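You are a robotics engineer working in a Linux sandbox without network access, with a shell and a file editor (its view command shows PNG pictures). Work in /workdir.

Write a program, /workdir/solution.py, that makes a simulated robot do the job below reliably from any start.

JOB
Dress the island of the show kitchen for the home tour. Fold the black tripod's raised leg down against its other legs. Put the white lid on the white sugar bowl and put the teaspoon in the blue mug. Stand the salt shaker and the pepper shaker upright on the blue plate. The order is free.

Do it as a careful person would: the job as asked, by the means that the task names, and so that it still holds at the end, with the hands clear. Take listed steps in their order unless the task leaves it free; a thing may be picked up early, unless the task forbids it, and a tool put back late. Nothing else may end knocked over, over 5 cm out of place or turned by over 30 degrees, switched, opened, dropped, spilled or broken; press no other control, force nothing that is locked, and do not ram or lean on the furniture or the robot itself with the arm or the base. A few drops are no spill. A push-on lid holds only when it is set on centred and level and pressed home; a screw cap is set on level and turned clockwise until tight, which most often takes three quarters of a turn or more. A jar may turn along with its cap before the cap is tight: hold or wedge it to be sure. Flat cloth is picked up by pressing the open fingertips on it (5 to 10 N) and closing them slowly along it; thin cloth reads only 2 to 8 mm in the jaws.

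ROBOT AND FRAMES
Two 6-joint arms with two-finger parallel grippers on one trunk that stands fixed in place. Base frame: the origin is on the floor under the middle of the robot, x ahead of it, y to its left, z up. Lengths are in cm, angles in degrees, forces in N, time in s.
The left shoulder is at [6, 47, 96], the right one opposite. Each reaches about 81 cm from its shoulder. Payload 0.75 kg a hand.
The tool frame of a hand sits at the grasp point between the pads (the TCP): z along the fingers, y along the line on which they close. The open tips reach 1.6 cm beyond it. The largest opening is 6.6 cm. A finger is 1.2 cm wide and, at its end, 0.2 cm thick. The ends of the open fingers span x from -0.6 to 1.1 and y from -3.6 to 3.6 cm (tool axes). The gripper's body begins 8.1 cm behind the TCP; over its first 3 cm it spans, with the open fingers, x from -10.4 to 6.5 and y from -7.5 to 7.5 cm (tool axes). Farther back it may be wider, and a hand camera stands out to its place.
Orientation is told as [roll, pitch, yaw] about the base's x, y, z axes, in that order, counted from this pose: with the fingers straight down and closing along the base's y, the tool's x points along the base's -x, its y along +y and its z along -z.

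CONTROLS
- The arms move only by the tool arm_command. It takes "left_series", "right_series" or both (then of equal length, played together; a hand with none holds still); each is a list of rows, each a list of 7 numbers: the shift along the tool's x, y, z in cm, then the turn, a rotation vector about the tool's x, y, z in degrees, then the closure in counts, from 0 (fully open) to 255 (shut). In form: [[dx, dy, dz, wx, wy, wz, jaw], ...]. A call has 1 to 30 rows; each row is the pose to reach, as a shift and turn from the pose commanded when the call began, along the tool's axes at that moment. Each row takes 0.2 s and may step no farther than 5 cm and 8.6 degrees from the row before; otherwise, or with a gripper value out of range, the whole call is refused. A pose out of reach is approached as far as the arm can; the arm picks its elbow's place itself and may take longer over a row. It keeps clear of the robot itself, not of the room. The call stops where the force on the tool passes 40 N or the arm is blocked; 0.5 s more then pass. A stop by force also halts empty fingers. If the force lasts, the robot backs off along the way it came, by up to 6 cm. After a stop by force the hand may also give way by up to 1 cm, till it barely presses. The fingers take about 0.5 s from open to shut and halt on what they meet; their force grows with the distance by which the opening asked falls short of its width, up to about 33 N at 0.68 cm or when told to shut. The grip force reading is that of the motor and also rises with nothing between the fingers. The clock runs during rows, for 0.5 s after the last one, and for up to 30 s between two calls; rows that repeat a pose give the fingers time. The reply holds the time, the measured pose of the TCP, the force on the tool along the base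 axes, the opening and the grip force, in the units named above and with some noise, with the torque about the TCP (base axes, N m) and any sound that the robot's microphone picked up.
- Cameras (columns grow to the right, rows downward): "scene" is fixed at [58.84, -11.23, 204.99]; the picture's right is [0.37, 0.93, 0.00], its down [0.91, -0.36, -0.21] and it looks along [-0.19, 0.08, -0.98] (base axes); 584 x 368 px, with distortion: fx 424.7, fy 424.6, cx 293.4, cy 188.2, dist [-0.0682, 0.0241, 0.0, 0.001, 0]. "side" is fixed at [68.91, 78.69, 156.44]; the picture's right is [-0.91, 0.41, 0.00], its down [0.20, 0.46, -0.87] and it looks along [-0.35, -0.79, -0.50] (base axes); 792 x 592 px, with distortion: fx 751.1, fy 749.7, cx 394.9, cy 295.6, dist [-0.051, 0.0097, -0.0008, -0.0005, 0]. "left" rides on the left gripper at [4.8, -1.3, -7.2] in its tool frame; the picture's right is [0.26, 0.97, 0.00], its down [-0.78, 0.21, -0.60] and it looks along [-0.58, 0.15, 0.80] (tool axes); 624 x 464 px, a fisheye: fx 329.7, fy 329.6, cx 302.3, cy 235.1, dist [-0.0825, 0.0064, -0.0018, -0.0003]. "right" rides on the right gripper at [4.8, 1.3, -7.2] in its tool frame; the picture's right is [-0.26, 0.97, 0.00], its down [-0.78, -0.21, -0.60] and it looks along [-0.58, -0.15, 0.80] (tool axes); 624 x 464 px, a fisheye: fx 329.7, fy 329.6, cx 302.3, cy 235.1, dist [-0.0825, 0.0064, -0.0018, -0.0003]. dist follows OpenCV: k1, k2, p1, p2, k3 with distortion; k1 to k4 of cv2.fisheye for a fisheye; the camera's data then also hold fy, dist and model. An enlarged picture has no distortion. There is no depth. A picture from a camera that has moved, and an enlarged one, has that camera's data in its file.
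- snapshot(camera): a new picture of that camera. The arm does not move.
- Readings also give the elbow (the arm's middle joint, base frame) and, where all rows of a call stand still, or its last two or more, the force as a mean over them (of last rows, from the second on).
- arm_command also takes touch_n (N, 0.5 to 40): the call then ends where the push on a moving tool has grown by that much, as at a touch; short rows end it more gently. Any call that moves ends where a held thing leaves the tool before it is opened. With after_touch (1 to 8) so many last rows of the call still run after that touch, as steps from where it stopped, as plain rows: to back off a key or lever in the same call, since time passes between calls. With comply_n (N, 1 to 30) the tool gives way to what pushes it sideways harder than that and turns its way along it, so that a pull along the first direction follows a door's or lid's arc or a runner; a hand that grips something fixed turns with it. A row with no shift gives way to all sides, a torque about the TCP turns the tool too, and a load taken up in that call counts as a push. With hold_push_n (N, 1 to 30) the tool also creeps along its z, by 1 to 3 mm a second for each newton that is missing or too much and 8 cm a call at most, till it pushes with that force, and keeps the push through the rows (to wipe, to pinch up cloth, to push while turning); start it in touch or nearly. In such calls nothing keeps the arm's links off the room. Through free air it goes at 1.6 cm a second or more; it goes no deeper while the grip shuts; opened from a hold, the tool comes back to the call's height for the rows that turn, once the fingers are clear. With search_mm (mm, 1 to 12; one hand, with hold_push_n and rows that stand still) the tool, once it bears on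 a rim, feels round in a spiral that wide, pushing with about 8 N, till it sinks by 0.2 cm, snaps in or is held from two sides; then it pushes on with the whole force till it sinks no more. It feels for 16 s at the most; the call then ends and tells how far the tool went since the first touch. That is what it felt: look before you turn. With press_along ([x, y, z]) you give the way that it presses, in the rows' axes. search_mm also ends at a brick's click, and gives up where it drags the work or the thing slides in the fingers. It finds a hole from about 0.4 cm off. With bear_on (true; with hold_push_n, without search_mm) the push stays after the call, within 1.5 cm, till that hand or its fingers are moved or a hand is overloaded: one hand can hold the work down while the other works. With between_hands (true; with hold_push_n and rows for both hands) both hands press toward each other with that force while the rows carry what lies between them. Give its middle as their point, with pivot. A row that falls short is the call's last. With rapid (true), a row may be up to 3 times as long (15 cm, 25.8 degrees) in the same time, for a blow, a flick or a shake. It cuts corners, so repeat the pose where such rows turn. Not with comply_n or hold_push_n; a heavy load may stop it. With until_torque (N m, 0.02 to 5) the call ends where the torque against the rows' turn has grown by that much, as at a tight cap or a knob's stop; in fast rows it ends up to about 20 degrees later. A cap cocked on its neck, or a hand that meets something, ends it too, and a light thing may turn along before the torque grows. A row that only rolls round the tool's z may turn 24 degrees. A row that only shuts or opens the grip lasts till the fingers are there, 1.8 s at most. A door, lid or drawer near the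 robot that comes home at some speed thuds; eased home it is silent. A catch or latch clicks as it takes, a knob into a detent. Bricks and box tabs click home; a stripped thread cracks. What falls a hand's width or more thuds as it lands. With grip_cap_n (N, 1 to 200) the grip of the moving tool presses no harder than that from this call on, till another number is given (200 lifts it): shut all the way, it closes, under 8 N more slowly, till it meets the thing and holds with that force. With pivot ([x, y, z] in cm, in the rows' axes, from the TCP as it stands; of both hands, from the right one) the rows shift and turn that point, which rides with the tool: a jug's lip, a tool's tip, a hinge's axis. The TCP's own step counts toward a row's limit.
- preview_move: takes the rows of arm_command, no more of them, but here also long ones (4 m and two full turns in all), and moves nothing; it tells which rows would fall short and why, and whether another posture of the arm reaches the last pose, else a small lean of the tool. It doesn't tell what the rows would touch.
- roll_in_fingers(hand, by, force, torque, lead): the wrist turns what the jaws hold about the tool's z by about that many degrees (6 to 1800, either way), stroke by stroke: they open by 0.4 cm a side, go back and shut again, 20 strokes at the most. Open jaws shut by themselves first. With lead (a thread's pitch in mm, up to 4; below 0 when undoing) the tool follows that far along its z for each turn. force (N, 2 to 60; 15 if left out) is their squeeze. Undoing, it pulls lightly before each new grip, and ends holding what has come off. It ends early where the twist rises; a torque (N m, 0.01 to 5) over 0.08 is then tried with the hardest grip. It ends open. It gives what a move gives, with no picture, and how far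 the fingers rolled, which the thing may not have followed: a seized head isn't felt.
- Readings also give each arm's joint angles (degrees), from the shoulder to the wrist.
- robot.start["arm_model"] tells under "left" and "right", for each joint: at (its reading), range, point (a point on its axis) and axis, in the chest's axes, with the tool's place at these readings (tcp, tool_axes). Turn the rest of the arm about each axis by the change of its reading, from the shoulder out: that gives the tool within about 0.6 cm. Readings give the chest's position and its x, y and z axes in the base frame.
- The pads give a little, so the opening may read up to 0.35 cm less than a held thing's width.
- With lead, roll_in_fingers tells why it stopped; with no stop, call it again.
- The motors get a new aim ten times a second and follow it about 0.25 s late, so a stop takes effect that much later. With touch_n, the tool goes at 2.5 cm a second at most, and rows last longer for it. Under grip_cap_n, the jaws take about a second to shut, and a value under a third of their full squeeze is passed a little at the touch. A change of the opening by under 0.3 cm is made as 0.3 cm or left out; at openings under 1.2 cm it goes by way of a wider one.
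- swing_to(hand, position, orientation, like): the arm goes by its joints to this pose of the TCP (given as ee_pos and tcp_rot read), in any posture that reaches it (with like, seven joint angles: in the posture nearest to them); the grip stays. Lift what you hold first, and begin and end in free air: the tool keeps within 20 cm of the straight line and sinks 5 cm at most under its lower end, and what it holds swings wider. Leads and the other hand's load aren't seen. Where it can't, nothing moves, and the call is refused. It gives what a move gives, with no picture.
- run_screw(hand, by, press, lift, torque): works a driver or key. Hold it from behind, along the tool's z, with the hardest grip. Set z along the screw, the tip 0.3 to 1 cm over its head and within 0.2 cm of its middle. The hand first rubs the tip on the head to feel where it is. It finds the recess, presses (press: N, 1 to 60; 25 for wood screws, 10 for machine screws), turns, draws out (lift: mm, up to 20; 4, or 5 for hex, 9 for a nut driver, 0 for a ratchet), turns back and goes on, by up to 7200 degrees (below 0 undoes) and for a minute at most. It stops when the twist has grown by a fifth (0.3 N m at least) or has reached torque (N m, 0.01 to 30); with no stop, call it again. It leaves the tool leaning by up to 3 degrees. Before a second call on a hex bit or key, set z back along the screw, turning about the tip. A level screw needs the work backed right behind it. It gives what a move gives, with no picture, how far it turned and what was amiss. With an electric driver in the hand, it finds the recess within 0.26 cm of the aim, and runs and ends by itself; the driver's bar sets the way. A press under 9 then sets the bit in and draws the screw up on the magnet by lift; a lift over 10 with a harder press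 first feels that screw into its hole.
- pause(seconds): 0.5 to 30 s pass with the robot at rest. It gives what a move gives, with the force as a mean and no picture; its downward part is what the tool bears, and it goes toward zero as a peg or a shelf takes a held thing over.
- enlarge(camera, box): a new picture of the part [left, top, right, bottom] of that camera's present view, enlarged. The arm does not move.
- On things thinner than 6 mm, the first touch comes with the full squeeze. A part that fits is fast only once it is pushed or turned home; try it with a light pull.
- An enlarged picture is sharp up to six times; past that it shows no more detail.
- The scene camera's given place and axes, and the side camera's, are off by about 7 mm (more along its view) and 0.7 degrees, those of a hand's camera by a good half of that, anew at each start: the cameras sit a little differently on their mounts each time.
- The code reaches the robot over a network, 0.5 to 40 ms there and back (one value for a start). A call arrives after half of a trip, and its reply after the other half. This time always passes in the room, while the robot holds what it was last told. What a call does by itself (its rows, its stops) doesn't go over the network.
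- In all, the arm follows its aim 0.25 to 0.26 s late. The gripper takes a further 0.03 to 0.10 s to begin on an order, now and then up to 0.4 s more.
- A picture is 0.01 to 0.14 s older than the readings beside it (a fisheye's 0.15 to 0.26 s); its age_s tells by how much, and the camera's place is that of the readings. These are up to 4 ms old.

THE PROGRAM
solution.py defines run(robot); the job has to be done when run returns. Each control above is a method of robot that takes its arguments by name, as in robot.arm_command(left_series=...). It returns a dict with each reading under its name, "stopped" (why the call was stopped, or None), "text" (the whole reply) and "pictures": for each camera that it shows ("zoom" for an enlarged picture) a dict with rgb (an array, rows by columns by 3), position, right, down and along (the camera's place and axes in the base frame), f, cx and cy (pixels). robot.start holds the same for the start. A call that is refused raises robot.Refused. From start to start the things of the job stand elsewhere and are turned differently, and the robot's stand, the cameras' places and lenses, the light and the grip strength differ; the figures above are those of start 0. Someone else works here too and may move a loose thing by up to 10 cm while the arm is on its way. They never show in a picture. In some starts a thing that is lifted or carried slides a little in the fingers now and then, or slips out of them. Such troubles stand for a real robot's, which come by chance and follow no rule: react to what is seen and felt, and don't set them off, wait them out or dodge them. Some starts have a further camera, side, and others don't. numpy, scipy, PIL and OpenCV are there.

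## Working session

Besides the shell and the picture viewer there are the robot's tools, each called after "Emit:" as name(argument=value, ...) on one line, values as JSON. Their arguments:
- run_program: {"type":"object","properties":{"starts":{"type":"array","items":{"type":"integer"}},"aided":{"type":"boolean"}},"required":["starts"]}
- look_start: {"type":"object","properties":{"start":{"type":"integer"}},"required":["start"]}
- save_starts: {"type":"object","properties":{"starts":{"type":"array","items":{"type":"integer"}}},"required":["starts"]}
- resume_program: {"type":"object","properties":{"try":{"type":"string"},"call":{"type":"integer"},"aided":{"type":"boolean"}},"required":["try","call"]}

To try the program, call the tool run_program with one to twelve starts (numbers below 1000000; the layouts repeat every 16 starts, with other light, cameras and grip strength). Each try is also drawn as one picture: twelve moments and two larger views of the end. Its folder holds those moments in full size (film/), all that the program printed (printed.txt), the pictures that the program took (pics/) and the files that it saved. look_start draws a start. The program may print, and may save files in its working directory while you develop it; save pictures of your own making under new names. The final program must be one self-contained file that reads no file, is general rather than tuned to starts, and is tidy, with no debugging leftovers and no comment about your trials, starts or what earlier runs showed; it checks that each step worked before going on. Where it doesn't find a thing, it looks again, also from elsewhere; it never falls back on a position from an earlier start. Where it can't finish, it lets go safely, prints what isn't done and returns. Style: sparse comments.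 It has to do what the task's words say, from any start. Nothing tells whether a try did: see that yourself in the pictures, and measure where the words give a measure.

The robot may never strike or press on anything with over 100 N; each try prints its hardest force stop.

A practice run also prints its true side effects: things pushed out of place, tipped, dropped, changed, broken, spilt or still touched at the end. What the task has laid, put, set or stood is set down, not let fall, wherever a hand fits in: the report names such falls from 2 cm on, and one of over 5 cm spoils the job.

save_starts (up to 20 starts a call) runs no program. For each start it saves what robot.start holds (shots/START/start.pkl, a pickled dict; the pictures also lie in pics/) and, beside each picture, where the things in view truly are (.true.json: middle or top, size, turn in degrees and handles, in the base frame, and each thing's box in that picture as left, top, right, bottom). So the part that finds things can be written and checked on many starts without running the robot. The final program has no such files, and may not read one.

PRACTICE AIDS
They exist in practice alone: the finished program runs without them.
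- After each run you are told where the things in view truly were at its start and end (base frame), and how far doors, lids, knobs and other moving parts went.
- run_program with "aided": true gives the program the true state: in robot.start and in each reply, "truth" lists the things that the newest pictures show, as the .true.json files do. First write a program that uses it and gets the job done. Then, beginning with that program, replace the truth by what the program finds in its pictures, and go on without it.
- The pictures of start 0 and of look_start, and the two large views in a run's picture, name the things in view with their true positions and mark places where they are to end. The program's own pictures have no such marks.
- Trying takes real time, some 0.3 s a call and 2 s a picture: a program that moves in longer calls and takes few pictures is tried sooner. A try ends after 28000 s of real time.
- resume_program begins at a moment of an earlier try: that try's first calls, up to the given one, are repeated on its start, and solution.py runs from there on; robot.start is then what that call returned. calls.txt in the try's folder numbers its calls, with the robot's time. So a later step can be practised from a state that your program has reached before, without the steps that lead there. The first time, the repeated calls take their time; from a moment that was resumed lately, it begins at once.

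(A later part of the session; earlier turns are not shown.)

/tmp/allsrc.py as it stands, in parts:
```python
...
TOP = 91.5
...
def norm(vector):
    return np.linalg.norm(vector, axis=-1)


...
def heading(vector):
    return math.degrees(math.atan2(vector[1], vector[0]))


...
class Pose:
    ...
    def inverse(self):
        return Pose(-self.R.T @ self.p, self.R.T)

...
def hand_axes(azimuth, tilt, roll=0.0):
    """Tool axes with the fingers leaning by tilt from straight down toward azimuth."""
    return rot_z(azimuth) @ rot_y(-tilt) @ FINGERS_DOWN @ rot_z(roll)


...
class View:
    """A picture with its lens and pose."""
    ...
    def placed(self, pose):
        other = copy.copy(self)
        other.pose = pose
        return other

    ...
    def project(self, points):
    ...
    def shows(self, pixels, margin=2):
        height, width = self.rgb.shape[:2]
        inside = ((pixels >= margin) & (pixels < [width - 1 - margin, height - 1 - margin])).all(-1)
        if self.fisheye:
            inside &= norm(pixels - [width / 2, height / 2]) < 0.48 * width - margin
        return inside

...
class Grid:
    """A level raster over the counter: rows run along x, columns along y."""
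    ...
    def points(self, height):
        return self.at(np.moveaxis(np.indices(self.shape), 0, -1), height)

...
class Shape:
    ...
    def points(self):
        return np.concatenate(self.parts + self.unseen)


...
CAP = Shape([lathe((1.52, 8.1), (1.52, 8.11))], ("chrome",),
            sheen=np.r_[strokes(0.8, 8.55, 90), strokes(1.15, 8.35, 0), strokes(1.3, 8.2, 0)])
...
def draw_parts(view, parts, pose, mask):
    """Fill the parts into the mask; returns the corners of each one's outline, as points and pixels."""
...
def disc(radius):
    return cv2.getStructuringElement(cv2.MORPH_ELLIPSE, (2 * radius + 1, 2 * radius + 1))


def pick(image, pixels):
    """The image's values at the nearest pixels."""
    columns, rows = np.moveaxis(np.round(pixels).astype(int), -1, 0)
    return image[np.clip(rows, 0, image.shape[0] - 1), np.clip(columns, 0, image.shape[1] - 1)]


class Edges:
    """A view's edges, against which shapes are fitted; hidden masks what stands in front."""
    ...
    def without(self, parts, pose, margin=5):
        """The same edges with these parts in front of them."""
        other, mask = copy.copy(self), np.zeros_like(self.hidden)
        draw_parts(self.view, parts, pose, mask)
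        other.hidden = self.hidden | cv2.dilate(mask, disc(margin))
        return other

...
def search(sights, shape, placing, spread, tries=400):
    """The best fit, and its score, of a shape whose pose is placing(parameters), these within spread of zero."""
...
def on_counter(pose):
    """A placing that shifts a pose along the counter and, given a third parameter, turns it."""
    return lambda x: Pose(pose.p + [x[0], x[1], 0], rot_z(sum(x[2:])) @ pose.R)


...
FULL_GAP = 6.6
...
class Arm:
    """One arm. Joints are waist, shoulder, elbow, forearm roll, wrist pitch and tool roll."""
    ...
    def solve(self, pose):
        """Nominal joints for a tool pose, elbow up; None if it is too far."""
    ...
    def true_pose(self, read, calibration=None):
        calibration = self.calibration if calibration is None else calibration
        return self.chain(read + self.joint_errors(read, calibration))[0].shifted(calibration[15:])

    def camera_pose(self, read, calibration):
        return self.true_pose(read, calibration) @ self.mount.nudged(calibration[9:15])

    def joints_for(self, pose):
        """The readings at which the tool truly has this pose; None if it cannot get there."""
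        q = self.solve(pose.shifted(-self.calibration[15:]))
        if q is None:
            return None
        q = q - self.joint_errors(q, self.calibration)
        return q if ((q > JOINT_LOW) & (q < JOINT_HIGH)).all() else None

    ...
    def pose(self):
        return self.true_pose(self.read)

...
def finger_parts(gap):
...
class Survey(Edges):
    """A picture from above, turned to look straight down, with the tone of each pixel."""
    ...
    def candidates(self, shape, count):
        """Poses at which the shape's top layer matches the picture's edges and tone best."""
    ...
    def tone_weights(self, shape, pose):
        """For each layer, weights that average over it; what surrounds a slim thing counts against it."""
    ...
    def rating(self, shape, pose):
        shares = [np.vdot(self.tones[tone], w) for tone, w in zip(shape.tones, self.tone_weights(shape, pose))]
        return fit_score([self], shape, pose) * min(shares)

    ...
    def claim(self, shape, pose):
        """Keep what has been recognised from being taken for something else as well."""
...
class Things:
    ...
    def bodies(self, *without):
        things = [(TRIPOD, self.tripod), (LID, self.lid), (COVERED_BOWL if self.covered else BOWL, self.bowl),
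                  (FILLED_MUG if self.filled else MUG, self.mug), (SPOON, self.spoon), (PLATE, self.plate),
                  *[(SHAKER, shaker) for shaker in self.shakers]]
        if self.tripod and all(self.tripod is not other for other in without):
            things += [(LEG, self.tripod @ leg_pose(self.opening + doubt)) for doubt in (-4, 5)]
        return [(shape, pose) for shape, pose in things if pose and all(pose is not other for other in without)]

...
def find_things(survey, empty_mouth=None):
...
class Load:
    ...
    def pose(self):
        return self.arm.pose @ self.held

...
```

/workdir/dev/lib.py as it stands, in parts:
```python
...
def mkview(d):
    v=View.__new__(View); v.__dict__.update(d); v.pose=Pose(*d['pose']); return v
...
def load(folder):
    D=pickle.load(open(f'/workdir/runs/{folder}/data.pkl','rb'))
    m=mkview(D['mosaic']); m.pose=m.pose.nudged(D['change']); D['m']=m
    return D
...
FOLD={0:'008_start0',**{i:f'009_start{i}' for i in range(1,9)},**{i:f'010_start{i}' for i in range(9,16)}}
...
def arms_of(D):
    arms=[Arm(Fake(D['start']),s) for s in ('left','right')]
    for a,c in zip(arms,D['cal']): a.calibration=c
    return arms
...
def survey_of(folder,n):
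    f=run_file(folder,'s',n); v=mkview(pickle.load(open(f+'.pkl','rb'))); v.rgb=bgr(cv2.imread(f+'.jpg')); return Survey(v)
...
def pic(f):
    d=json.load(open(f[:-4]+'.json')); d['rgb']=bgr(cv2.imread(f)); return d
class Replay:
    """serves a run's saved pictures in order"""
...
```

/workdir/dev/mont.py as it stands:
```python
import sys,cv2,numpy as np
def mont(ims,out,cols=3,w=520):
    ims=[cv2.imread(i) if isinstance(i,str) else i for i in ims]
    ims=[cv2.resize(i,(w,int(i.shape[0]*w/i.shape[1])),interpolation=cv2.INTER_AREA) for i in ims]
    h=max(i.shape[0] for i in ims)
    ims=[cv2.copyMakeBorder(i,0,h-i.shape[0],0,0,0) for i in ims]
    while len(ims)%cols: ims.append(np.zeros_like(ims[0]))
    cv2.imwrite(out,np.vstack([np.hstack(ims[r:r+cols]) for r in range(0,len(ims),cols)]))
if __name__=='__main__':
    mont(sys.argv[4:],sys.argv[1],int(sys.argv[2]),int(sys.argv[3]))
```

```bash
cd /workdir/runs; for s in 14 1; do echo == $s; grep -v "follow\|jaw" 016_start$s/log.txt | cut -c1-230 | sed 's/np.float64//g' | head -$([ $s = 14 ] && echo 75 || echo 50); done
```

```text
== 14
 176/ 143 CALIBRATED [8, 7] [0.43 0.39]
 227/ 143 SURVEY #1 {'tripod': [40.57, -0.03], 'opening': 42, 'lid': [43.38, -11.43], 'bowl': [58.01, -12.87], 'covered': False, 'mug': [46.03, -27.54], 'filled': False, 'spoon': [32.22, -34.62], 'plate': [56.75, 29.82], 'shakers'
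 229/ 143 FOLD right
 252/ 208   confirm tripod #2 [0.72] shift [-0.08  0.15] 0.6
 256/ 212   confirm tripod #3 [0.73] shift [ 0.05 -0.02] 0.1
 309/ 233 SURVEY #4 {'tripod': [40.57, -0.04], 'opening': 2, 'lid': [43.38, -11.43], 'bowl': [58.01, -12.87], 'covered': False, 'mug': [46.03, -27.54], 'filled': False, 'spoon': [32.22, -34.62], 'plate': [56.75, 29.82], 'shakers':
 309/ 233 SABOTAGE lid
 310/ 233 PLAN lid bowl ('right', (0.2), 45)
 331/ 263   confirm lid #5,6 [0.85 0.98] shift [0. 0.] 0.0
 336/ 268   confirm lid #7 [0.82] shift [-0.07  0.  ] 0.0
 342/ 273   confirm lid #8 [0.86] shift [-0.   -0.01] 0.0
 353/ 278   held lid #9,10 [0.88 0.93] -> [0.87 0.96] moved [ 0.03 -0.01  0.  ] turn 0.0 at [ 43.32 -11.55  93.15] axis [ 0. -0.  1.] gap 1.88
 353/ 278 DELIVER [ 58.31 -12.27  97.9 ] 0.1 18
 366/ 285   held lid #11,12 [0.73 0.71] -> [0.79 0.74] moved [ 0.02 -0.01  0.05] turn 0.0 at [ 58.25 -12.28 101.35] axis [-0.01 -0.01  1.  ] gap 1.88
 366/ 285   confirm bowl #13,14 [0.83 0.93] shift [0.06 0.02] 0.0
 380/ 293   held lid #15,16 [0.79 0.69] -> [0.84 0.67] moved [-0.03  0.02 -0.  ] turn 0.0 at [ 58.35 -12.24  99.01] axis [-0.    0.01  1.  ] gap 1.88
 381/ 293   confirm bowl #17,18 [0.83 0.95] shift [0.06 0.04] 0.0
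 397/ 303   held lid #19,20 [0.86 0.71] -> [0.86 0.71] moved [-0.   -0.   -0.01] turn 0.0 at [ 58.38 -12.33  98.14] axis [-0.01  0.    1.  ] gap 1.88
 397/ 303   confirm bowl #21,22 [0.8  0.96] shift [0.07 0.07] 0.0
 397/ 303   SET_DOWN True apart 0.25
 455/ 321 SURVEY #23 {'tripod': [40.61, 0.05], 'opening': 4, 'lid': None, 'bowl': [58.08, -12.78], 'covered': np.True_, 'mug': [46.03, -27.54], 'filled': False, 'spoon': [32.22, -34.62], 'plate': [56.75, 29.82], 'shakers': [[33.11
 455/ 321 SABOTAGE spoon
 456/ 321 PLAN teaspoon None ('right', (1.5), 35)
 479/ 352   LIE 0 [0.71 0.61 0.58]
 480/ 352   confirm teaspoon #24,25 [0.77 0.65] shift [ 0.19 -0.13] 1.6
 485/ 357   confirm teaspoon #26 [0.78] shift [-0.13  0.2 ] 1.2
 490/ 361   confirm teaspoon #27 [0.8] shift [ 0.06 -0.11] 0.1
 502/ 366   held teaspoon #28,29 [0.22 0.19] -> [0.78 0.59] moved [-0.19 -0.23  0.07] turn 0.0 at [ 31.94 -34.93  93.26] axis [ 0.4  -0.92 -0.02] gap 0.7
 502/ 366 DELIVER [ 37.74 -42.07  97.99] 0.7 54
 523/ 381   held teaspoon #30,31 [0.71 0.36] -> [0.82 0.45] moved [ 0.1  -0.21  0.03] turn 0.0 at [ 37.69 -42.41  99.98] axis [-0.22  0.5   0.84] gap 0.7
 530/ 384   held teaspoon #32,33 [0.78 0.49] -> [0.83 0.57] moved [-0.01  0.06  0.  ] turn 0.0 at [ 37.72 -42.03  99.02] axis [-0.23  0.5   0.83] gap 0.7
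 540/ 390   held teaspoon #34,35 [0.79 0.39] -> [0.82 0.51] moved [ 0.01  0.03 -0.03] turn 0.0 at [ 37.79 -42.15  97.88] axis [-0.22  0.51  0.83] gap 0.7
 540/ 390   SET_DOWN True apart 0.14
 599/ 406 SURVEY #36 {'tripod': [40.57, -0.04], 'opening': 0, 'lid': None, 'bowl': [58.07, -12.8], 'covered': np.True_, 'mug': [46.03, -27.54], 'filled': np.False_, 'spoon': [36.07, -37.97], 'plate': [56.75, 29.82], 'shakers': [[3
 599/ 406 SABOTAGE hide spoon [ 36.07 -37.97  91.5 ]
 653/ 406 SURVEY #37 {'tripod': [40.57, -0.04], 'opening': 1, 'lid': None, 'bowl': [58.12, -12.76], 'covered': np.True_, 'mug': [46.03, -27.54], 'filled': np.False_, 'spoon': [36.07, -37.97], 'plate': [56.75, 29.82], 'shakers': [[
 653/ 406 SABOTAGE hide spoon [ 36.07 -37.97  91.5 ]
 702/ 455 SURVEY #38 {'tripod': None, 'opening': None, 'lid': None, 'bowl': None, 'covered': False, 'mug': None, 'filled': False, 'spoon': None, 'plate': None, 'shakers': []}
 764/ 489 SURVEY #39 {'tripod': None, 'opening': None, 'lid': None, 'bowl': None, 'covered': False, 'mug': None, 'filled': False, 'spoon': None, 'plate': None, 'shakers': []}
 820/ 518 SURVEY #40 {'tripod': None, 'opening': None, 'lid': [58.7, -13.07], 'bowl': [58.15, -12.83], 'covered': np.False_, 'mug': None, 'filled': False, 'spoon': None, 'plate': [56.79, 29.88], 'shakers': []}
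 881/ 553 SURVEY #41 {'tripod': None, 'opening': None, 'lid': None, 'bowl': None, 'covered': False, 'mug': None, 'filled': False, 'spoon': None, 'plate': None, 'shakers': []}
 944/ 580 SURVEY #42 {'tripod': None, 'opening': None, 'lid': None, 'bowl': None, 'covered': False, 'mug': None, 'filled': False, 'spoon': None, 'plate': None, 'shakers': []}
 990/ 603 SURVEY #43 {'tripod': None, 'opening': None, 'lid': None, 'bowl': None, 'covered': False, 'mug': None, 'filled': False, 'spoon': None, 'plate': None, 'shakers': []}
1053/ 633 SURVEY #44 {'tripod': None, 'opening': None, 'lid': None, 'bowl': None, 'covered': False, 'mug': [45.95, -27.55], 'filled': False, 'spoon': [35.72, -37.72], 'plate': None, 'shakers': []}
1079/ 656 HAND SEARCH True
1083/ 656 PLAN teaspoon mug ('right', (1.9), 35)
1102/ 668   LIE 2 [0.46 0.53 0.73]
1102/ 668   confirm teaspoon #45,46 [0.79 0.68] shift [ 0.12 -0.16] 0.7
1110/ 674   confirm teaspoon #47 [0.73] shift [ 0.02 -0.07] 0.3
1119/ 678   confirm teaspoon #48 [0.81] shift [ 0.05 -0.03] 0.1
1130/ 684   held teaspoon #49,50 [0.6  0.54] -> [0.73 0.62] moved [ 0.06 -0.01 -0.06] turn 0.0 at [ 35.96 -38.17  94.75] axis [-0.39  0.91  0.1 ] gap 0.7
1131/ 684 DELIVER [ 46.66 -27.18  99.7 ] 1.5 33
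1147/ 695   held teaspoon #51,52 [0.37 0.26] -> [0.77 0.14] moved [0.27 0.04 0.06] turn 0.0 at [ 48.11 -26.64 110.48] axis [0.16 0.1  0.98] gap 0.7
1148/ 695   confirm mug #53,54 [0.   0.81] shift [0.02 0.01] 0.0
1157/ 699   held teaspoon #55,56 [0.64 0.11] -> [0.76 0.05] moved [ 0.1   0.1  -0.03] turn 0.0 at [ 47.59 -26.55 109.06] axis [0.16 0.1  0.98] gap 0.7
1158/ 699   confirm mug #57,58 [0.24 0.78] shift [0.15 0.08] 0.0
1172/ 708   held teaspoon #59,60 [0.82 0.03] -> [0.84 0.04] moved [-0.01 -0.03  0.07] turn 0.0 at [ 46.88 -27.23  99.51] axis [0.16 0.09 0.98] gap 0.7
1173/ 708   confirm mug #61,62 [0.47 0.8 ] shift [-0.06 -0.01] 0.0
1173/ 708   SET_DOWN True apart 0.31
1221/ 723 SURVEY #63 {'tripod': [40.61, 0.05], 'opening': 4, 'lid': None, 'bowl': [58.08, -12.8], 'covered': np.True_, 'mug': [46.11, -27.51], 'filled': np.True_, 'spoon': None, 'plate': [56.75, 29.82], 'shakers': [[33.11, 19.66, 
1221/ 723 SABOTAGE hide shaker [33.11 19.66 91.5 ]
1268/ 723 SURVEY #64 {'tripod': [40.57, -0.04], 'opening': 2, 'lid': None, 'bowl': [58.08, -12.8], 'covered': np.True_, 'mug': [46.03, -27.54], 'filled': np.True_, 'spoon': None, 'plate': [56.75, 29.82], 'shakers': [[33.11, 19.66,
1268/ 723 SABOTAGE hide shaker [33.11 19.66 91.5 ]
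1305/ 774 SURVEY #65 {'tripod': None, 'opening': None, 'lid': None, 'bowl': None, 'covered': False, 'mug': None, 'filled': False, 'spoon': None, 'plate': None, 'shakers': [[33.04, 19.9, 91.5]]}
1320/ 796 HAND SEARCH True
1333/ 796 PLAN shaker plate ('left', (1.5), 54)
1348/ 813   confirm shaker #66,67 [0.67 0.51] shift [-0.1  -0.16] 0.0
1354/ 819   confirm shaker #68 [0.71] shift [-0.04 -0.02] 0.0
1360/ 823   confirm shaker #69 [0.67] shift [0.01 0.04] 0.0
1371/ 829   held shaker #70,71 [0.67 0.43] -> [0.75 0.48] moved [-0.02 -0.07  0.01] turn 0.0 at [32.93 19.71 93.02] axis [-0. -0.  1.] gap 3.78
1372/ 829 DELIVER [55.3  27.31 92.1 ] 1.8 20
1386/ 837   held shaker #72,73 [0.62 0.59] -> [0.66 0.7 ] moved [-0.03  0.08  0.02] turn 0.0 at [55.13 27.46 95.99] axis [ 0. -0.  1.] gap 3.78
1386/ 837   confirm plate #74,75 [0.92 0.95] shift [0.02 0.04] 0.0
1396/ 842   held shaker #76,77 [0.73 0.66] -> [0.73 0.67] moved [-0.01  0.01  0.  ] turn 0.0 at [55.38 27.45 93.25] axis [ 0. -0.  1.] gap 3.78
1397/ 842   confirm plate #78,79 [0.96 0.96] shift [0.02 0.  ] 0.0
== 1
 175/ 142 CALIBRATED [8, 8] [0.24 0.33]
 231/ 142 SURVEY #1 {'tripod': [40.53, 0.06], 'opening': 45, 'lid': [35.54, -10.14], 'bowl': [66.56, -13.19], 'covered': False, 'mug': [42.73, -38.27], 'filled': False, 'spoon': [39.28, -25.21], 'plate': [63.06, 28.95], 'shakers':
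 232/ 142 FOLD right
 250/ 204   confirm tripod #2 [0.73] shift [-0.05 -0.04] 0.1
 253/ 206   confirm tripod #3 [0.76] shift [0.   0.01] 0.1
 309/ 227 SURVEY #4 {'tripod': [40.48, -0.03], 'opening': 1, 'lid': [35.54, -10.14], 'bowl': [66.54, -13.16], 'covered': False, 'mug': [42.73, -38.27], 'filled': False, 'spoon': [39.28, -25.21], 'plate': [63.09, 28.96], 'shakers':
 309/ 227 SABOTAGE lid
 311/ 227 PLAN lid bowl ('right', (1.3), 60)
 330/ 258   confirm lid #5,6 [0.91 0.98] shift [-0.01  0.02] 0.0
 334/ 261   confirm lid #7 [0.86] shift [0.01 0.04] 0.0
 338/ 264   confirm lid #8 [0.83] shift [ 0.   -0.01] 0.0
 349/ 269   held lid #9,10 [0.42 0.88] -> [0.86 0.97] moved [-0.02 -0.08  0.13] turn 0.0 at [ 35.58 -10.11  93.62] axis [-0. -0.  1.] gap 1.87
 349/ 269 DELIVER [ 66.84 -12.56  97.9 ] 0.1 27
 364/ 278   held lid #11,12 [0.47 0.83] -> [0.81 0.95] moved [-0.08 -0.04 -0.08] turn 0.0 at [ 66.7  -12.6   99.78] axis [0. 0. 1.] gap 1.87
 365/ 278   confirm bowl #13,14 [0.59 0.95] shift [-0.15  0.04] 0.0
 377/ 286   held lid #15,16 [0.84 0.94] -> [0.85 0.94] moved [ 0.02 -0.   -0.02] turn 0.0 at [ 66.74 -12.36  99.22] axis [-0. -0.  1.] gap 1.84
 378/ 286   confirm bowl #17,18 [0.49 0.9 ] shift [-0.2 -0. ] 0.0
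 392/ 294   held lid #19,20 [0.86 0.92] -> [0.86 0.94] moved [ 0.01 -0.04  0.03] turn 0.0 at [ 66.67 -12.62  97.9 ] axis [ 0. -0.  1.] gap 1.84
 393/ 294   confirm bowl #21,22 [0.8  0.92] shift [-0.18 -0.02] 0.0
 393/ 294   SET_DOWN True apart 0.18
 450/ 313 SURVEY #23 {'tripod': [40.48, -0.03], 'opening': 1, 'lid': [66.92, -12.9], 'bowl': [66.46, -13.17], 'covered': np.False_, 'mug': [42.73, -38.27], 'filled': False, 'spoon': [39.26, -25.2], 'plate': [63.07, 28.95], 'shaker
 451/ 313 PLAN lid bowl ('right', (1.0), 54)
 477/ 347   confirm lid #24,25 [0.31 0.71] shift [-0.04  0.36] 0.0
 484/ 355   confirm lid #26 [0.39] shift [-0.51 -0.56] 0.0
 491/ 360   confirm lid #27 [0.41] shift [0.1  0.14] 0.0
 503/ 365   held lid #28,29 [0.26 0.24] -> [0.55 0.32] moved [0.26 0.14 0.8 ] turn 16.8 at [ 66.74 -12.86 100.18] axis [-0.25 -0.15  0.96] gap 1.84
 503/ 365 TROUBLE in plan_delivery no safe way found to set the lid down
 503/ 365 TROUBLE in plan_delivery no safe way found to set the lid down
 503/ 365 TROUBLE in plan_delivery no safe way found to set the lid down
 556/ 387 SURVEY #30 {'tripod': [40.48, -0.03], 'opening': 1, 'lid': [67.13, -12.79], 'bowl': [66.42, -13.15], 'covered': np.False_, 'mug': [42.73, -38.27], 'filled': False, 'spoon': [39.26, -25.19], 'plate': [63.07, 28.95], 'shak
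 557/ 387 PLAN lid bowl ('right', (1.1), 54)
 581/ 421   confirm lid #31,32 [0.27 0.71] shift [-0.23  0.09] 0.0
 587/ 425   confirm lid #33 [0.42] shift [-0.44 -0.17] 0.0
 592/ 429   confirm lid #34 [0.44] shift [ 0.21 -0.1 ] 0.0
 604/ 434   held lid #35,36 [0.23 0.17] -> [0.59 0.29] moved [0.53 0.44 0.02] turn 9.5 at [ 67.26 -12.54  99.59] axis [-0.15 -0.07  0.99] gap 1.84
 604/ 434 DELIVER [ 66.42 -13.15  97.55] 2.2 4
 617/ 442   held lid #37,38 [0.52 0.25] -> [0.72 0.8 ] moved [-0.41  0.    0.32] turn 2.0 at [ 65.91 -13.07 100.13] axis [-0.05 -0.07  1.  ] gap 1.84
 618/ 442   confirm bowl #39,40 [0.93 0.97] shift [0.05 0.03] 0.0
 636/ 454   held lid #41,42 [0.68 0.92] -> [0.87 0.92] moved [-0.08  0.01  0.01] turn 2.1 at [ 66.32 -13.16  98.68] axis [-0.03 -0.04  1.  ] gap 1.84
 636/ 454   confirm bowl #43,44 [0.93 0.97] shift [0.04 0.03] 0.0
 654/ 467   held lid #45,46 [0.74 0.88] -> [0.82 0.89] moved [ 0.03 -0.    0.03] turn 0.0 at [ 66.44 -13.1   97.73] axis [-0.06 -0.04  1.  ] gap 1.84
 654/ 467   confirm bowl #47,48 [0.88 0.97] shift [-0.01  0.02] 0.0
 654/ 467   SET_DOWN True apart 0.19
 707/ 489 SURVEY #49 {'tripod': [40.48, -0.03], 'opening': 3, 'lid': None, 'bowl': [66.46, -13.16], 'covered': np.True_, 'mug': [42.73, -38.27], 'filled': False, 'spoon': [39.28, -25.21], 'plate': [63.07, 28.95], 'shakers': [[31.5
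 707/ 489 SABOTAGE spoon
 709/ 489 PLAN teaspoon None ('right', (3.2), 35)
 733/ 523   LIE 0 [0.71 0.67 0.64]
 733/ 523   confirm teaspoon #50,51 [0.69 0.73] shift [-0.08  0.06] 0.5
 738/ 528   confirm teaspoon #52 [0.77] shift [ 0.18 -0.29] 0.3
 744/ 533   confirm teaspoon #53 [0.69] shift [ 0.15 -0.24] 1.0
```

```bash
cd /workdir/runs; for s in 1 4 6; do echo == $s; grep -v "follow\|jaw" 016_start$s/log.txt | grep "LIE\|SABO\|SEARCH\|TROUB\|FAILED\|SET_DOWN\|PLAN\|held teas\|CALIB\|END" | cut -c1-190 | sed 's/np.float64//g' ; done
```

```text
== 1
 175/ 142 CALIBRATED [8, 8] [0.24 0.33]
 309/ 227 SABOTAGE lid
 311/ 227 PLAN lid bowl ('right', (1.3), 60)
 393/ 294   SET_DOWN True apart 0.18
 451/ 313 PLAN lid bowl ('right', (1.0), 54)
 503/ 365 TROUBLE in plan_delivery no safe way found to set the lid down
 503/ 365 TROUBLE in plan_delivery no safe way found to set the lid down
 503/ 365 TROUBLE in plan_delivery no safe way found to set the lid down
 557/ 387 PLAN lid bowl ('right', (1.1), 54)
 654/ 467   SET_DOWN True apart 0.19
 707/ 489 SABOTAGE spoon
 709/ 489 PLAN teaspoon None ('right', (3.2), 35)
 733/ 523   LIE 0 [0.71 0.67 0.64]
 757/ 538   held teaspoon #54,55 [0.68 0.15] -> [0.67 0.49] moved [-0.14  0.28 -0.14] turn 0.0 at [ 39.24 -25.58  92.93] axis [-0.53  0.85 -0.03] gap 0.68
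 775/ 552   held teaspoon #56,57 [0.67 0.39] -> [0.65 0.69] moved [-0.06 -0.12  0.13] turn 0.0 at [ 41.26 -10.22  99.97] axis [ 0.28 -0.46  0.84] gap 0.68
 783/ 555   held teaspoon #58,59 [0.66 0.56] -> [0.66 0.68] moved [ 0.06 -0.09 -0.07] turn 0.0 at [ 41.26 -10.12  98.71] axis [ 0.29 -0.46  0.84] gap 0.68
 793/ 562   held teaspoon #60,61 [0.65 0.62] -> [0.65 0.66] moved [ 0.04 -0.03 -0.02] turn 0.0 at [ 41.22 -10.01  97.87] axis [ 0.29 -0.47  0.83] gap 0.68
 793/ 562   SET_DOWN True apart 0.19
 851/ 579 SABOTAGE hide spoon [ 43.77 -14.06  91.5 ]
 903/ 579 SABOTAGE hide spoon [ 43.77 -14.06  91.5 ]
1148/ 750 HAND SEARCH True
1151/ 750 PLAN teaspoon mug ('right', (2.1), 46)
1171/ 762   LIE 2 [0.33 0.38 0.59]
1198/ 777   held teaspoon #72,73 [0.01 0.51] -> [0.03 0.75] moved [-0.1   0.31 -0.08] turn 0.0 at [ 43.99 -14.28  94.73] axis [ 0.54 -0.84  0.11] gap 0.71
1217/ 789   held teaspoon #74,75 [-0.02  0.36] -> [0.01 0.53] moved [-0.15 -0.06  0.02] turn 0.0 at [ 44.46 -38.68 110.65] axis [ 0.18 -0.06  0.98] gap 0.71
1229/ 795   held teaspoon #78,79 [0.01 0.34] -> [0.04 0.5 ] moved [ 0.12 -0.07 -0.27] turn 0.0 at [ 44.42 -38.59 108.96] axis [ 0.18 -0.06  0.98] gap 0.71
1243/ 805   held teaspoon #82,83 [0.01 0.24] -> [0.01 0.24] moved [-0.  0.  0.] turn 0.0 at [ 43.35 -38.35  99.79] axis [ 0.18 -0.05  0.98] gap 0.71
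1243/ 805   SET_DOWN True apart 0.16
1295/ 824 SABOTAGE hide shaker [31.66 17.7  91.5 ]
1345/ 824 SABOTAGE hide shaker [31.66 17.7  91.5 ]
1450/ 949 HAND SEARCH True
1460/ 949 PLAN shaker plate ('left', (1.6), 54)
1531/1000   SET_DOWN True apart 0.18
1579/1018 PLAN shaker plate ('left', (0.9), 54)
1651/1084   SET_DOWN True apart 0.10
1697/1102 END 11:08:50 11:37:07
== 4
 166/ 142 CALIBRATED [8, 8] [0.61 0.35]
 290/ 244 SABOTAGE lid
 291/ 244 PLAN lid bowl ('right', (1.1), 54)
 387/ 322   SET_DOWN True apart 0.20
 441/ 341 PLAN lid bowl ('right', (0.9), 54)
 552/ 430   SET_DOWN True apart 0.22
 614/ 470 SABOTAGE spoon
 615/ 470 PLAN teaspoon None ('right', (2.8), 24)
 637/ 500   LIE 0 [0.77 0.72 0.62]
 659/ 515   held teaspoon #47,48 [0.75 0.49] -> [0.78 0.61] moved [-0.02  0.22  0.08] turn 0.0 at [ 43.02 -32.06  93.31] axis [-0.19  0.98 -0.02] gap 0.68
 678/ 531   held teaspoon #49,50 [0.68 0.57] -> [0.71 0.58] moved [ 0.04  0.08 -0.02] turn 0.0 at [ 48.17 -32.64  99.98] axis [-0.18 -0.52  0.84] gap 0.68
 687/ 535   held teaspoon #51,52 [0.69 0.44] -> [0.71 0.51] moved [0.03 0.03 0.21] turn 0.0 at [ 48.19 -32.61  99.23] axis [-0.18 -0.52  0.84] gap 0.68
 698/ 540   held teaspoon #53,54 [0.7  0.47] -> [0.77 0.55] moved [-0.03  0.    0.  ] turn 0.0 at [ 48.06 -32.67  98.01] axis [-0.18 -0.53  0.83] gap 0.68
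 698/ 540   SET_DOWN True apart 0.16
 749/ 558 SABOTAGE hide spoon [ 46.91 -36.38  91.5 ]
 796/ 558 SABOTAGE hide spoon [ 46.91 -36.38  91.5 ]
1192/ 805 HAND SEARCH True
1193/ 805 PLAN teaspoon mug ('right', (2.1), 35)
1209/ 814   LIE 2 [0.56 0.64 0.66]
1234/ 829   held teaspoon #68,69 [0.42 0.51] -> [0.57 0.7 ] moved [ 0.07 -0.12  0.06] turn 0.0 at [ 46.91 -36.38  94.75] axis [-0.32 -0.94  0.1 ] gap 0.7
1251/ 842   held teaspoon #70,71 [0.28 0.08] -> [0.82 0.25] moved [ 0.66 -0.17  0.42] turn 3.4 at [ 57.5  -38.65 111.07] axis [ 0.24 -0.07  0.97] gap 0.65
1251/ 842   SET_DOWN False apart 11.51
1263/ 848   held teaspoon #72,73 [0.69 0.36] -> [0.76 0.33] moved [ 0.08 -0.01  0.02] turn 0.0 at [ 57.01 -38.02 110.69] axis [ 0.18 -0.    0.98] gap 0.65
1274/ 853   held teaspoon #76,77 [0.7  0.31] -> [0.77 0.4 ] moved [ 0.01 -0.05  0.04] turn 0.0 at [ 56.83 -38.22 109.2 ] axis [ 0.19 -0.    0.98] gap 0.65
1291/ 863   held teaspoon #80,81 [0.54 0.36] -> [0.56 0.29] moved [ 0.02  0.   -0.03] turn 0.0 at [ 55.76 -38.18  99.41] axis [0.19 0.   0.98] gap 0.65
1292/ 863   SET_DOWN True apart 0.30
1341/ 878 SABOTAGE hide shaker [46.8   7.19 91.5 ]
1383/ 878 SABOTAGE hide shaker [46.8   7.19 91.5 ]
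1537/1042 HAND SEARCH True
1541/1042 PLAN shaker plate ('left', (2.8), 54)
1617/1101   SET_DOWN True apart 0.28
1659/1120 PLAN shaker plate ('left', (1.0), 54)
1708/1171   SET_DOWN False apart 1.32
1734/1186   SET_DOWN True apart 0.25
1774/1203 END 11:08:49 11:38:23
== 6
 180/ 143 CALIBRATED [8, 8] [0.29 0.29]
 319/ 228 SABOTAGE lid
 320/ 228 PLAN lid bowl ('right', (0.8), 54)
 371/ 278   SET_DOWN False apart 1.61
 418/ 303   SET_DOWN True apart 0.22
 474/ 321 PLAN lid bowl ('right', (0.9), 54)
 567/ 395   SET_DOWN True apart 0.20
 620/ 411 SABOTAGE spoon
 622/ 411 PLAN teaspoon None ('right', (2.1), 35)
 647/ 446   LIE 0 [0.74 0.71 0.56]
 667/ 461   held teaspoon #49,50 [0.45 0.5 ] -> [0.77 0.64] moved [-0.14  0.11  0.08] turn 0.0 at [ 36.01 -26.93  93.05] axis [-0.54  0.84 -0.02] gap 0.7
 689/ 477   held teaspoon #51,52 [0.33 0.59] -> [0.79 0.61] moved [-0.05  0.21  0.17] turn 0.0 at [ 36.12 -34.78  99.94] axis [ 0.01 -0.55  0.84] gap 0.7
 699/ 481   held teaspoon #53,54 [0.67 0.52] -> [0.74 0.56] moved [ 0.01  0.01 -0.03] turn 0.0 at [ 36.09 -35.08  98.98] axis [ 0.01 -0.55  0.84] gap 0.7
 708/ 487   held teaspoon #55,56 [0.64 0.59] -> [0.68 0.63] moved [-0.02 -0.02  0.02] turn 0.0 at [ 36.14 -35.03  98.01] axis [ 0.01 -0.55  0.83] gap 0.7
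 708/ 487   SET_DOWN True apart 0.10
 770/ 504 SABOTAGE hide spoon [ 36.67 -39.31  91.5 ]
 831/ 504 SABOTAGE hide spoon [ 36.67 -39.31  91.5 ]
1217/ 753 HAND SEARCH True
1219/ 753 PLAN teaspoon mug ('right', (2.3), 46)
1235/ 762   LIE 2 [0.36 0.35 0.6 ]
1262/ 777   held teaspoon #70,71 [0.   0.41] -> [0.   0.63] moved [ 0.14 -0.2  -0.05] turn 0.0 at [ 36.9  -39.08  94.7 ] axis [ 0.07 -0.99  0.1 ] gap 0.67
1280/ 789   held teaspoon #72,73 [ 0.   -0.01] -> [ 0.   -0.01] moved [ 0. -0. -0.] turn 0.0 at [ 48.94 -39.87 110.34] axis [ 0.16 -0.1   0.98] gap 0.63
1293/ 794   held teaspoon #76,77 [ 0.   -0.17] -> [ 0.   -0.17] moved [0. 0. 0.] turn 0.0 at [ 48.81 -39.89 109.1 ] axis [ 0.16 -0.09  0.98] gap 0.63
1306/ 803   held teaspoon #80,81 [ 0.   -0.13] -> [ 0.   -0.13] moved [0. 0. 0.] turn 0.0 at [ 48.03 -39.27  99.59] axis [ 0.16 -0.09  0.98] gap 0.63
1307/ 803   SET_DOWN True apart 0.19
1359/ 819 SABOTAGE hide shaker [32.24 17.81 91.5 ]
1408/ 819 SABOTAGE hide shaker [32.24 17.81 91.5 ]
1879/1230 HAND SEARCH False
1884/1230 PLAN shaker plate ('left', (1.5), 54)
1950/1276   SET_DOWN True apart 0.09
1997/1293 PLAN shaker plate ('left', (0.8), 54)
2074/1367   SET_DOWN True apart 0.11
2126/1386 END 11:08:49 11:44:15
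```

```bash
cd /workdir/runs; grep "SURVEY" 016_start6/log.txt | tail -17 | cut -c1-60,150-330 | sed 's/np.float64//g'; cd ../dev; python - <<'EOF'
import cv2,numpy as np,glob
fs=sorted(glob.glob('/workdir/runs/016_start6/s*.jpg'))[-15:-9]
ims=[cv2.imread(f)[0:500,600:1300] for f in fs]; print(fs)
cv2.imwrite('/tmp/a.png',np.vstack([np.hstack(ims[:3]),np.hstack(ims[3:])]))
EOF
```

```text
1192/ 730 SURVEY #65 {'tripod': None, 'opening': None, 'lid' [36.74, -39.74], 'plate': None, 'shakers': []}
1359/ 819 SURVEY #84 {'tripod': [39.73, -0.14], 'opening': 4led': np.True_, 'spoon': None, 'plate': [54.28, 32.81], 'shakers': [[32.24, 17.81, 91.5], [31.56, 26.06, 91.5]]}
1408/ 819 SURVEY #85 {'tripod': [39.74, -0.23], 'opening': 2led': np.True_, 'spoon': None, 'plate': [54.28, 32.81], 'shakers': [[32.24, 17.81, 91.5], [31.56, 26.06, 91.5]]}
1439/ 871 SURVEY #86 {'tripod': None, 'opening': None, 'lid'te': None, 'shakers': []}
1483/ 905 SURVEY #87 {'tripod': None, 'opening': None, 'lid'te': [54.29, 32.83], 'shakers': []}
1523/ 937 SURVEY #88 {'tripod': None, 'opening': None, 'lid'n': None, 'plate': [54.29, 32.85], 'shakers': []}
1567/ 971 SURVEY #89 {'tripod': None, 'opening': None, 'lid'te': None, 'shakers': []}
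1607/1000 SURVEY #90 {'tripod': None, 'opening': None, 'lid'te': None, 'shakers': []}
1638/1023 SURVEY #91 {'tripod': None, 'opening': None, 'lid'te': [54.31, 32.79], 'shakers': []}
1675/1053 SURVEY #92 {'tripod': None, 'opening': None, 'lid' None, 'plate': None, 'shakers': []}
1715/1090 SURVEY #93 {'tripod': None, 'opening': None, 'lid' None, 'plate': None, 'shakers': []}
1752/1120 SURVEY #94 {'tripod': None, 'opening': None, 'lid'te': None, 'shakers': []}
1788/1153 SURVEY #95 {'tripod': None, 'opening': None, 'lid'te': [54.3, 32.86], 'shakers': []}
1825/1178 SURVEY #96 {'tripod': None, 'opening': None, 'lid'n': None, 'plate': None, 'shakers': []}
1860/1203 SURVEY #97 {'tripod': None, 'opening': None, 'lid'alse, 'spoon': None, 'plate': None, 'shakers': []}
1994/1293 SURVEY #116 {'tripod': [39.72, -0.19], 'opening': lled': np.True_, 'spoon': None, 'plate': [54.3, 32.81], 'shakers': [[32.26, 17.81, 91.5], [52.84, 30.22, 92.1]]}
2125/1386 SURVEY #135 {'tripod': [39.74, -0.23], 'opening': lled': np.True_, 'spoon': None, 'plate': [54.29, 32.8], 'shakers': [[52.87, 35.21, 92.1], [52.85, 30.24, 92.1]]}
['/workdir/runs/016_start6/s085.jpg', '/workdir/runs/016_start6/s086.jpg', '/workdir/runs/016_start6/s087.jpg', '/workdir/runs/016_start6/s088.jpg', '/workdir/runs/016_start6/s089.jpg', '/workdir/runs/016_start6/s090.jpg']
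```

View /tmp/a.png

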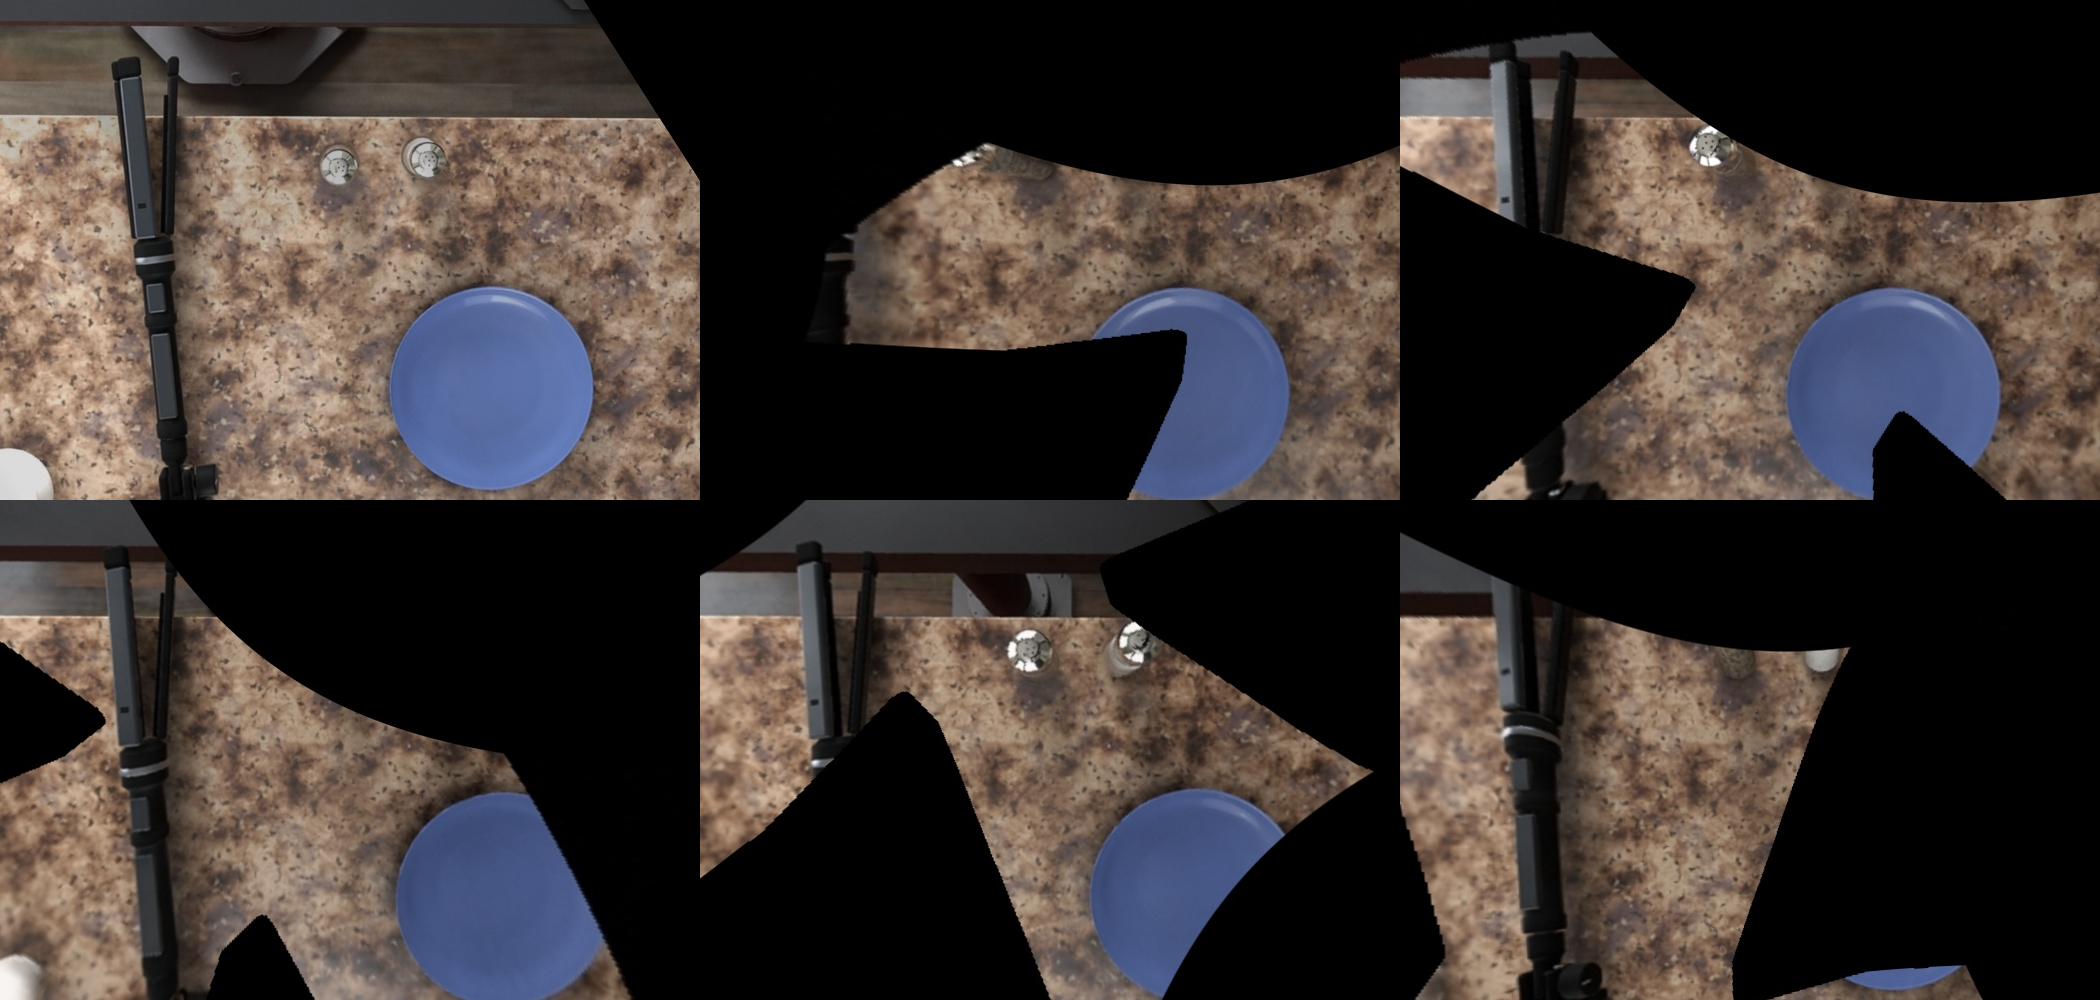

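```bash
cd /workdir/dev; cat > t_tmp.py <<'EOF'
from lib import *
s=survey_of('016_start6',89); p=Pose(np.array([32.24,17.81,TOP]))
x,sc=search([s],CAP,on_counter(p),[.6,.6]); q=on_counter(p)(x); print(x,sc,s.rating(CAP,q),[round(norm((c.p-p.p)[:2]),1) for c in s.candidates(CAP,8)])
for t in ('grey','steel','chrome','dark'): print(t,np.vdot(s.tones[t],s.tone_weights(CAP,q)[0]))
D=load(FOLD[1]); a=arms_of(D)[0]; a.calibration*=0; v=View(D['start']['pictures']['left'])
G=Grid(2,(28,-6),(74,56)); P=np.r_[G.points(TOP).reshape(-1,3),G.points(TOP+8).reshape(-1,3)]; n=len(P)//2
T=a.aim; mask=np.zeros(v.rgb.shape[:2],np.uint8); draw_parts(v,finger_parts(FULL_GAP),T,mask); mask=cv2.dilate(mask,disc(25))
C=[]
for x,y,z,turn,tilt,roll in itertools.product((30,38,46,54,62),(5,15,25,35,45),(116,120,124,128),(-60,0,60),(0,20,35,50),(0,-150,150)):
    place=np.array([x,y,z],float); pose=Pose(place,hand_axes(heading(place-a.shoulder)-turn,tilt,roll)); q=a.joints_for(pose)
    if q is None or q[2]<58 or q[4]>116 or q[4]<25 or abs(q[5])>158 or abs(q[3])>130: continue
    w=v.placed(pose@a.mount); px=w.project(P); ok=w.shows(px,25)&(pick(mask,px)==0)
    d=P-w.pose.p; ok&=norm(d[:,:2])<-0.6*d[:,2]
    C.append(((x,y,z,turn,tilt,roll),ok[:n]&ok[n:]))
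print(len(C)); need=np.ones(n)*np.where(P[:n,0]<56,1,.5)
for k in range(7):
    c,ok=max(C,key=lambda c:need@c[1]); need=need*np.where(ok,.25,1); print(c,ok.mean().round(2),(need<.4).mean().round(2))
EOF
python t_tmp.py
```

```text
[ 0.02 -0.01] 0.48685066755484707 0.22782034 [np.float64(0.1), np.float64(8.2), np.float64(4.1), np.float64(16.4), np.float64(16.8), np.float64(6.0), np.float64(16.1), np.float64(49.8)]
grey 0.48098457
steel 0.47136322
chrome 0.46794704
dark -0.0639026
957
(38, 25, 128, 0, 35, -150) 0.35 0.35
(46, 45, 124, 0, 35, -150) 0.25 0.56
(30, 15, 124, 0, 35, -150) 0.22 0.64
(38, 15, 128, 0, 50, -150) 0.28 0.68
(54, 35, 120, 0, 35, -150) 0.23 0.75
(54, 45, 128, 0, 50, -150) 0.18 0.79
(38, 5, 124, 0, 50, -150) 0.2 0.81
```

```bash
cd /workdir/dev; cat > t_tmp.py <<'EOF'
from lib import *
o=find_things(survey_of('016_start6',85)); o.shakers=o.shakers[1:]; print(o.shakers[0].p)
s=survey_of('016_start6',89); print([x.p for x in find_things(s).shakers])
s=survey_of('016_start6',89); p=Pose(np.array([32.24,17.81,TOP]))
for sh,po in o.bodies():
    s.claim(sh,po); print(round(float(s.rating(CAP,p)),2),end=' ')
print([x.p for x in find_things(s).shakers])
EOF
python t_tmp.py; grep "SURVEY #89" ../runs/016_start6/log.txt
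```

```text
[31.56 26.06 91.5 ]
[array([32.25, 17.79, 91.5 ])]
0.21 0.21 0.21 0.21 0.21 0.21 0.21 [array([32.25, 17.79, 91.5 ])]
1567/ 971 SURVEY #89 {'tripod': None, 'opening': None, 'lid': None, 'bowl': None, 'covered': False, 'mug': None, 'filled': False, 'spoon': None, 'plate': None, 'shakers': []}
```

```bash
cd /workdir/dev; cat > t_tmp.py <<'EOF'
from lib import *
r=Replay('016_start6'); arms=[Arm(r,s) for s in ('left','right')]; cal=pickle.load(open(r.folder+'/cal.pkl','rb')); a=arms[0]; a.calibration=cal[0]
ref=mkview(pickle.load(open(r.folder+'/s089.pkl','rb')))
for f in [f for f in r.files if f.endswith('left.png')][8:14]:
    v=View(pic(f)); read=a.solve(v.pose@a.mount.inverse()); v=v.placed(a.camera_pose(read,a.calibration))
    if norm(v.pose.p-ref.pose.p)<1: break
print(f,v.pose.p,ref.pose.p)
e=Edges(v).without(finger_parts(6.6),a.true_pose(read)); v.rgb=v.rgb*(e.hidden==0)[...,None]
s=Survey(v); p=Pose(np.array([32.24,17.81,TOP]))
x,sc=search([s],CAP,on_counter(p),[.6,.6]); q=on_counter(p)(x); print(x,sc,s.rating(CAP,q),[round(norm((c.p-p.p)[:2]),1) for c in s.candidates(CAP,8)])
for t in ('grey','steel','chrome','dark'): print(t,np.vdot(s.tones[t],s.tone_weights(CAP,q)[0]))
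s2=survey_of('016_start6',89)
cv2.imwrite('/tmp/a.png',np.vstack([np.hstack([255*x.tones[t][:400,700:1200] for t in ('grey','steel','chrome')]) for x in (s,s2)]))
EOF
python t_tmp.py
```

```text
/workdir/runs/016_start6/pics/313_left.png [ 35.68  20.52 123.02] [ 35.79  20.66 123.05]
[-0.02 -0.04] 0.463502380467244 0.12414011 [np.float64(0.0), np.float64(8.3), np.float64(38.5), np.float64(4.4), np.float64(4.2), np.float64(38.1), np.float64(16.4), np.float64(16.8)]
grey 0.27431184
steel 0.26842993
chrome 0.26783058
dark -0.03802611[ WARN:0@4.614] global loadsave.cpp:1063 imwrite_ Unsupported depth image for selected encoder is fallbacked to CV_8U.
```

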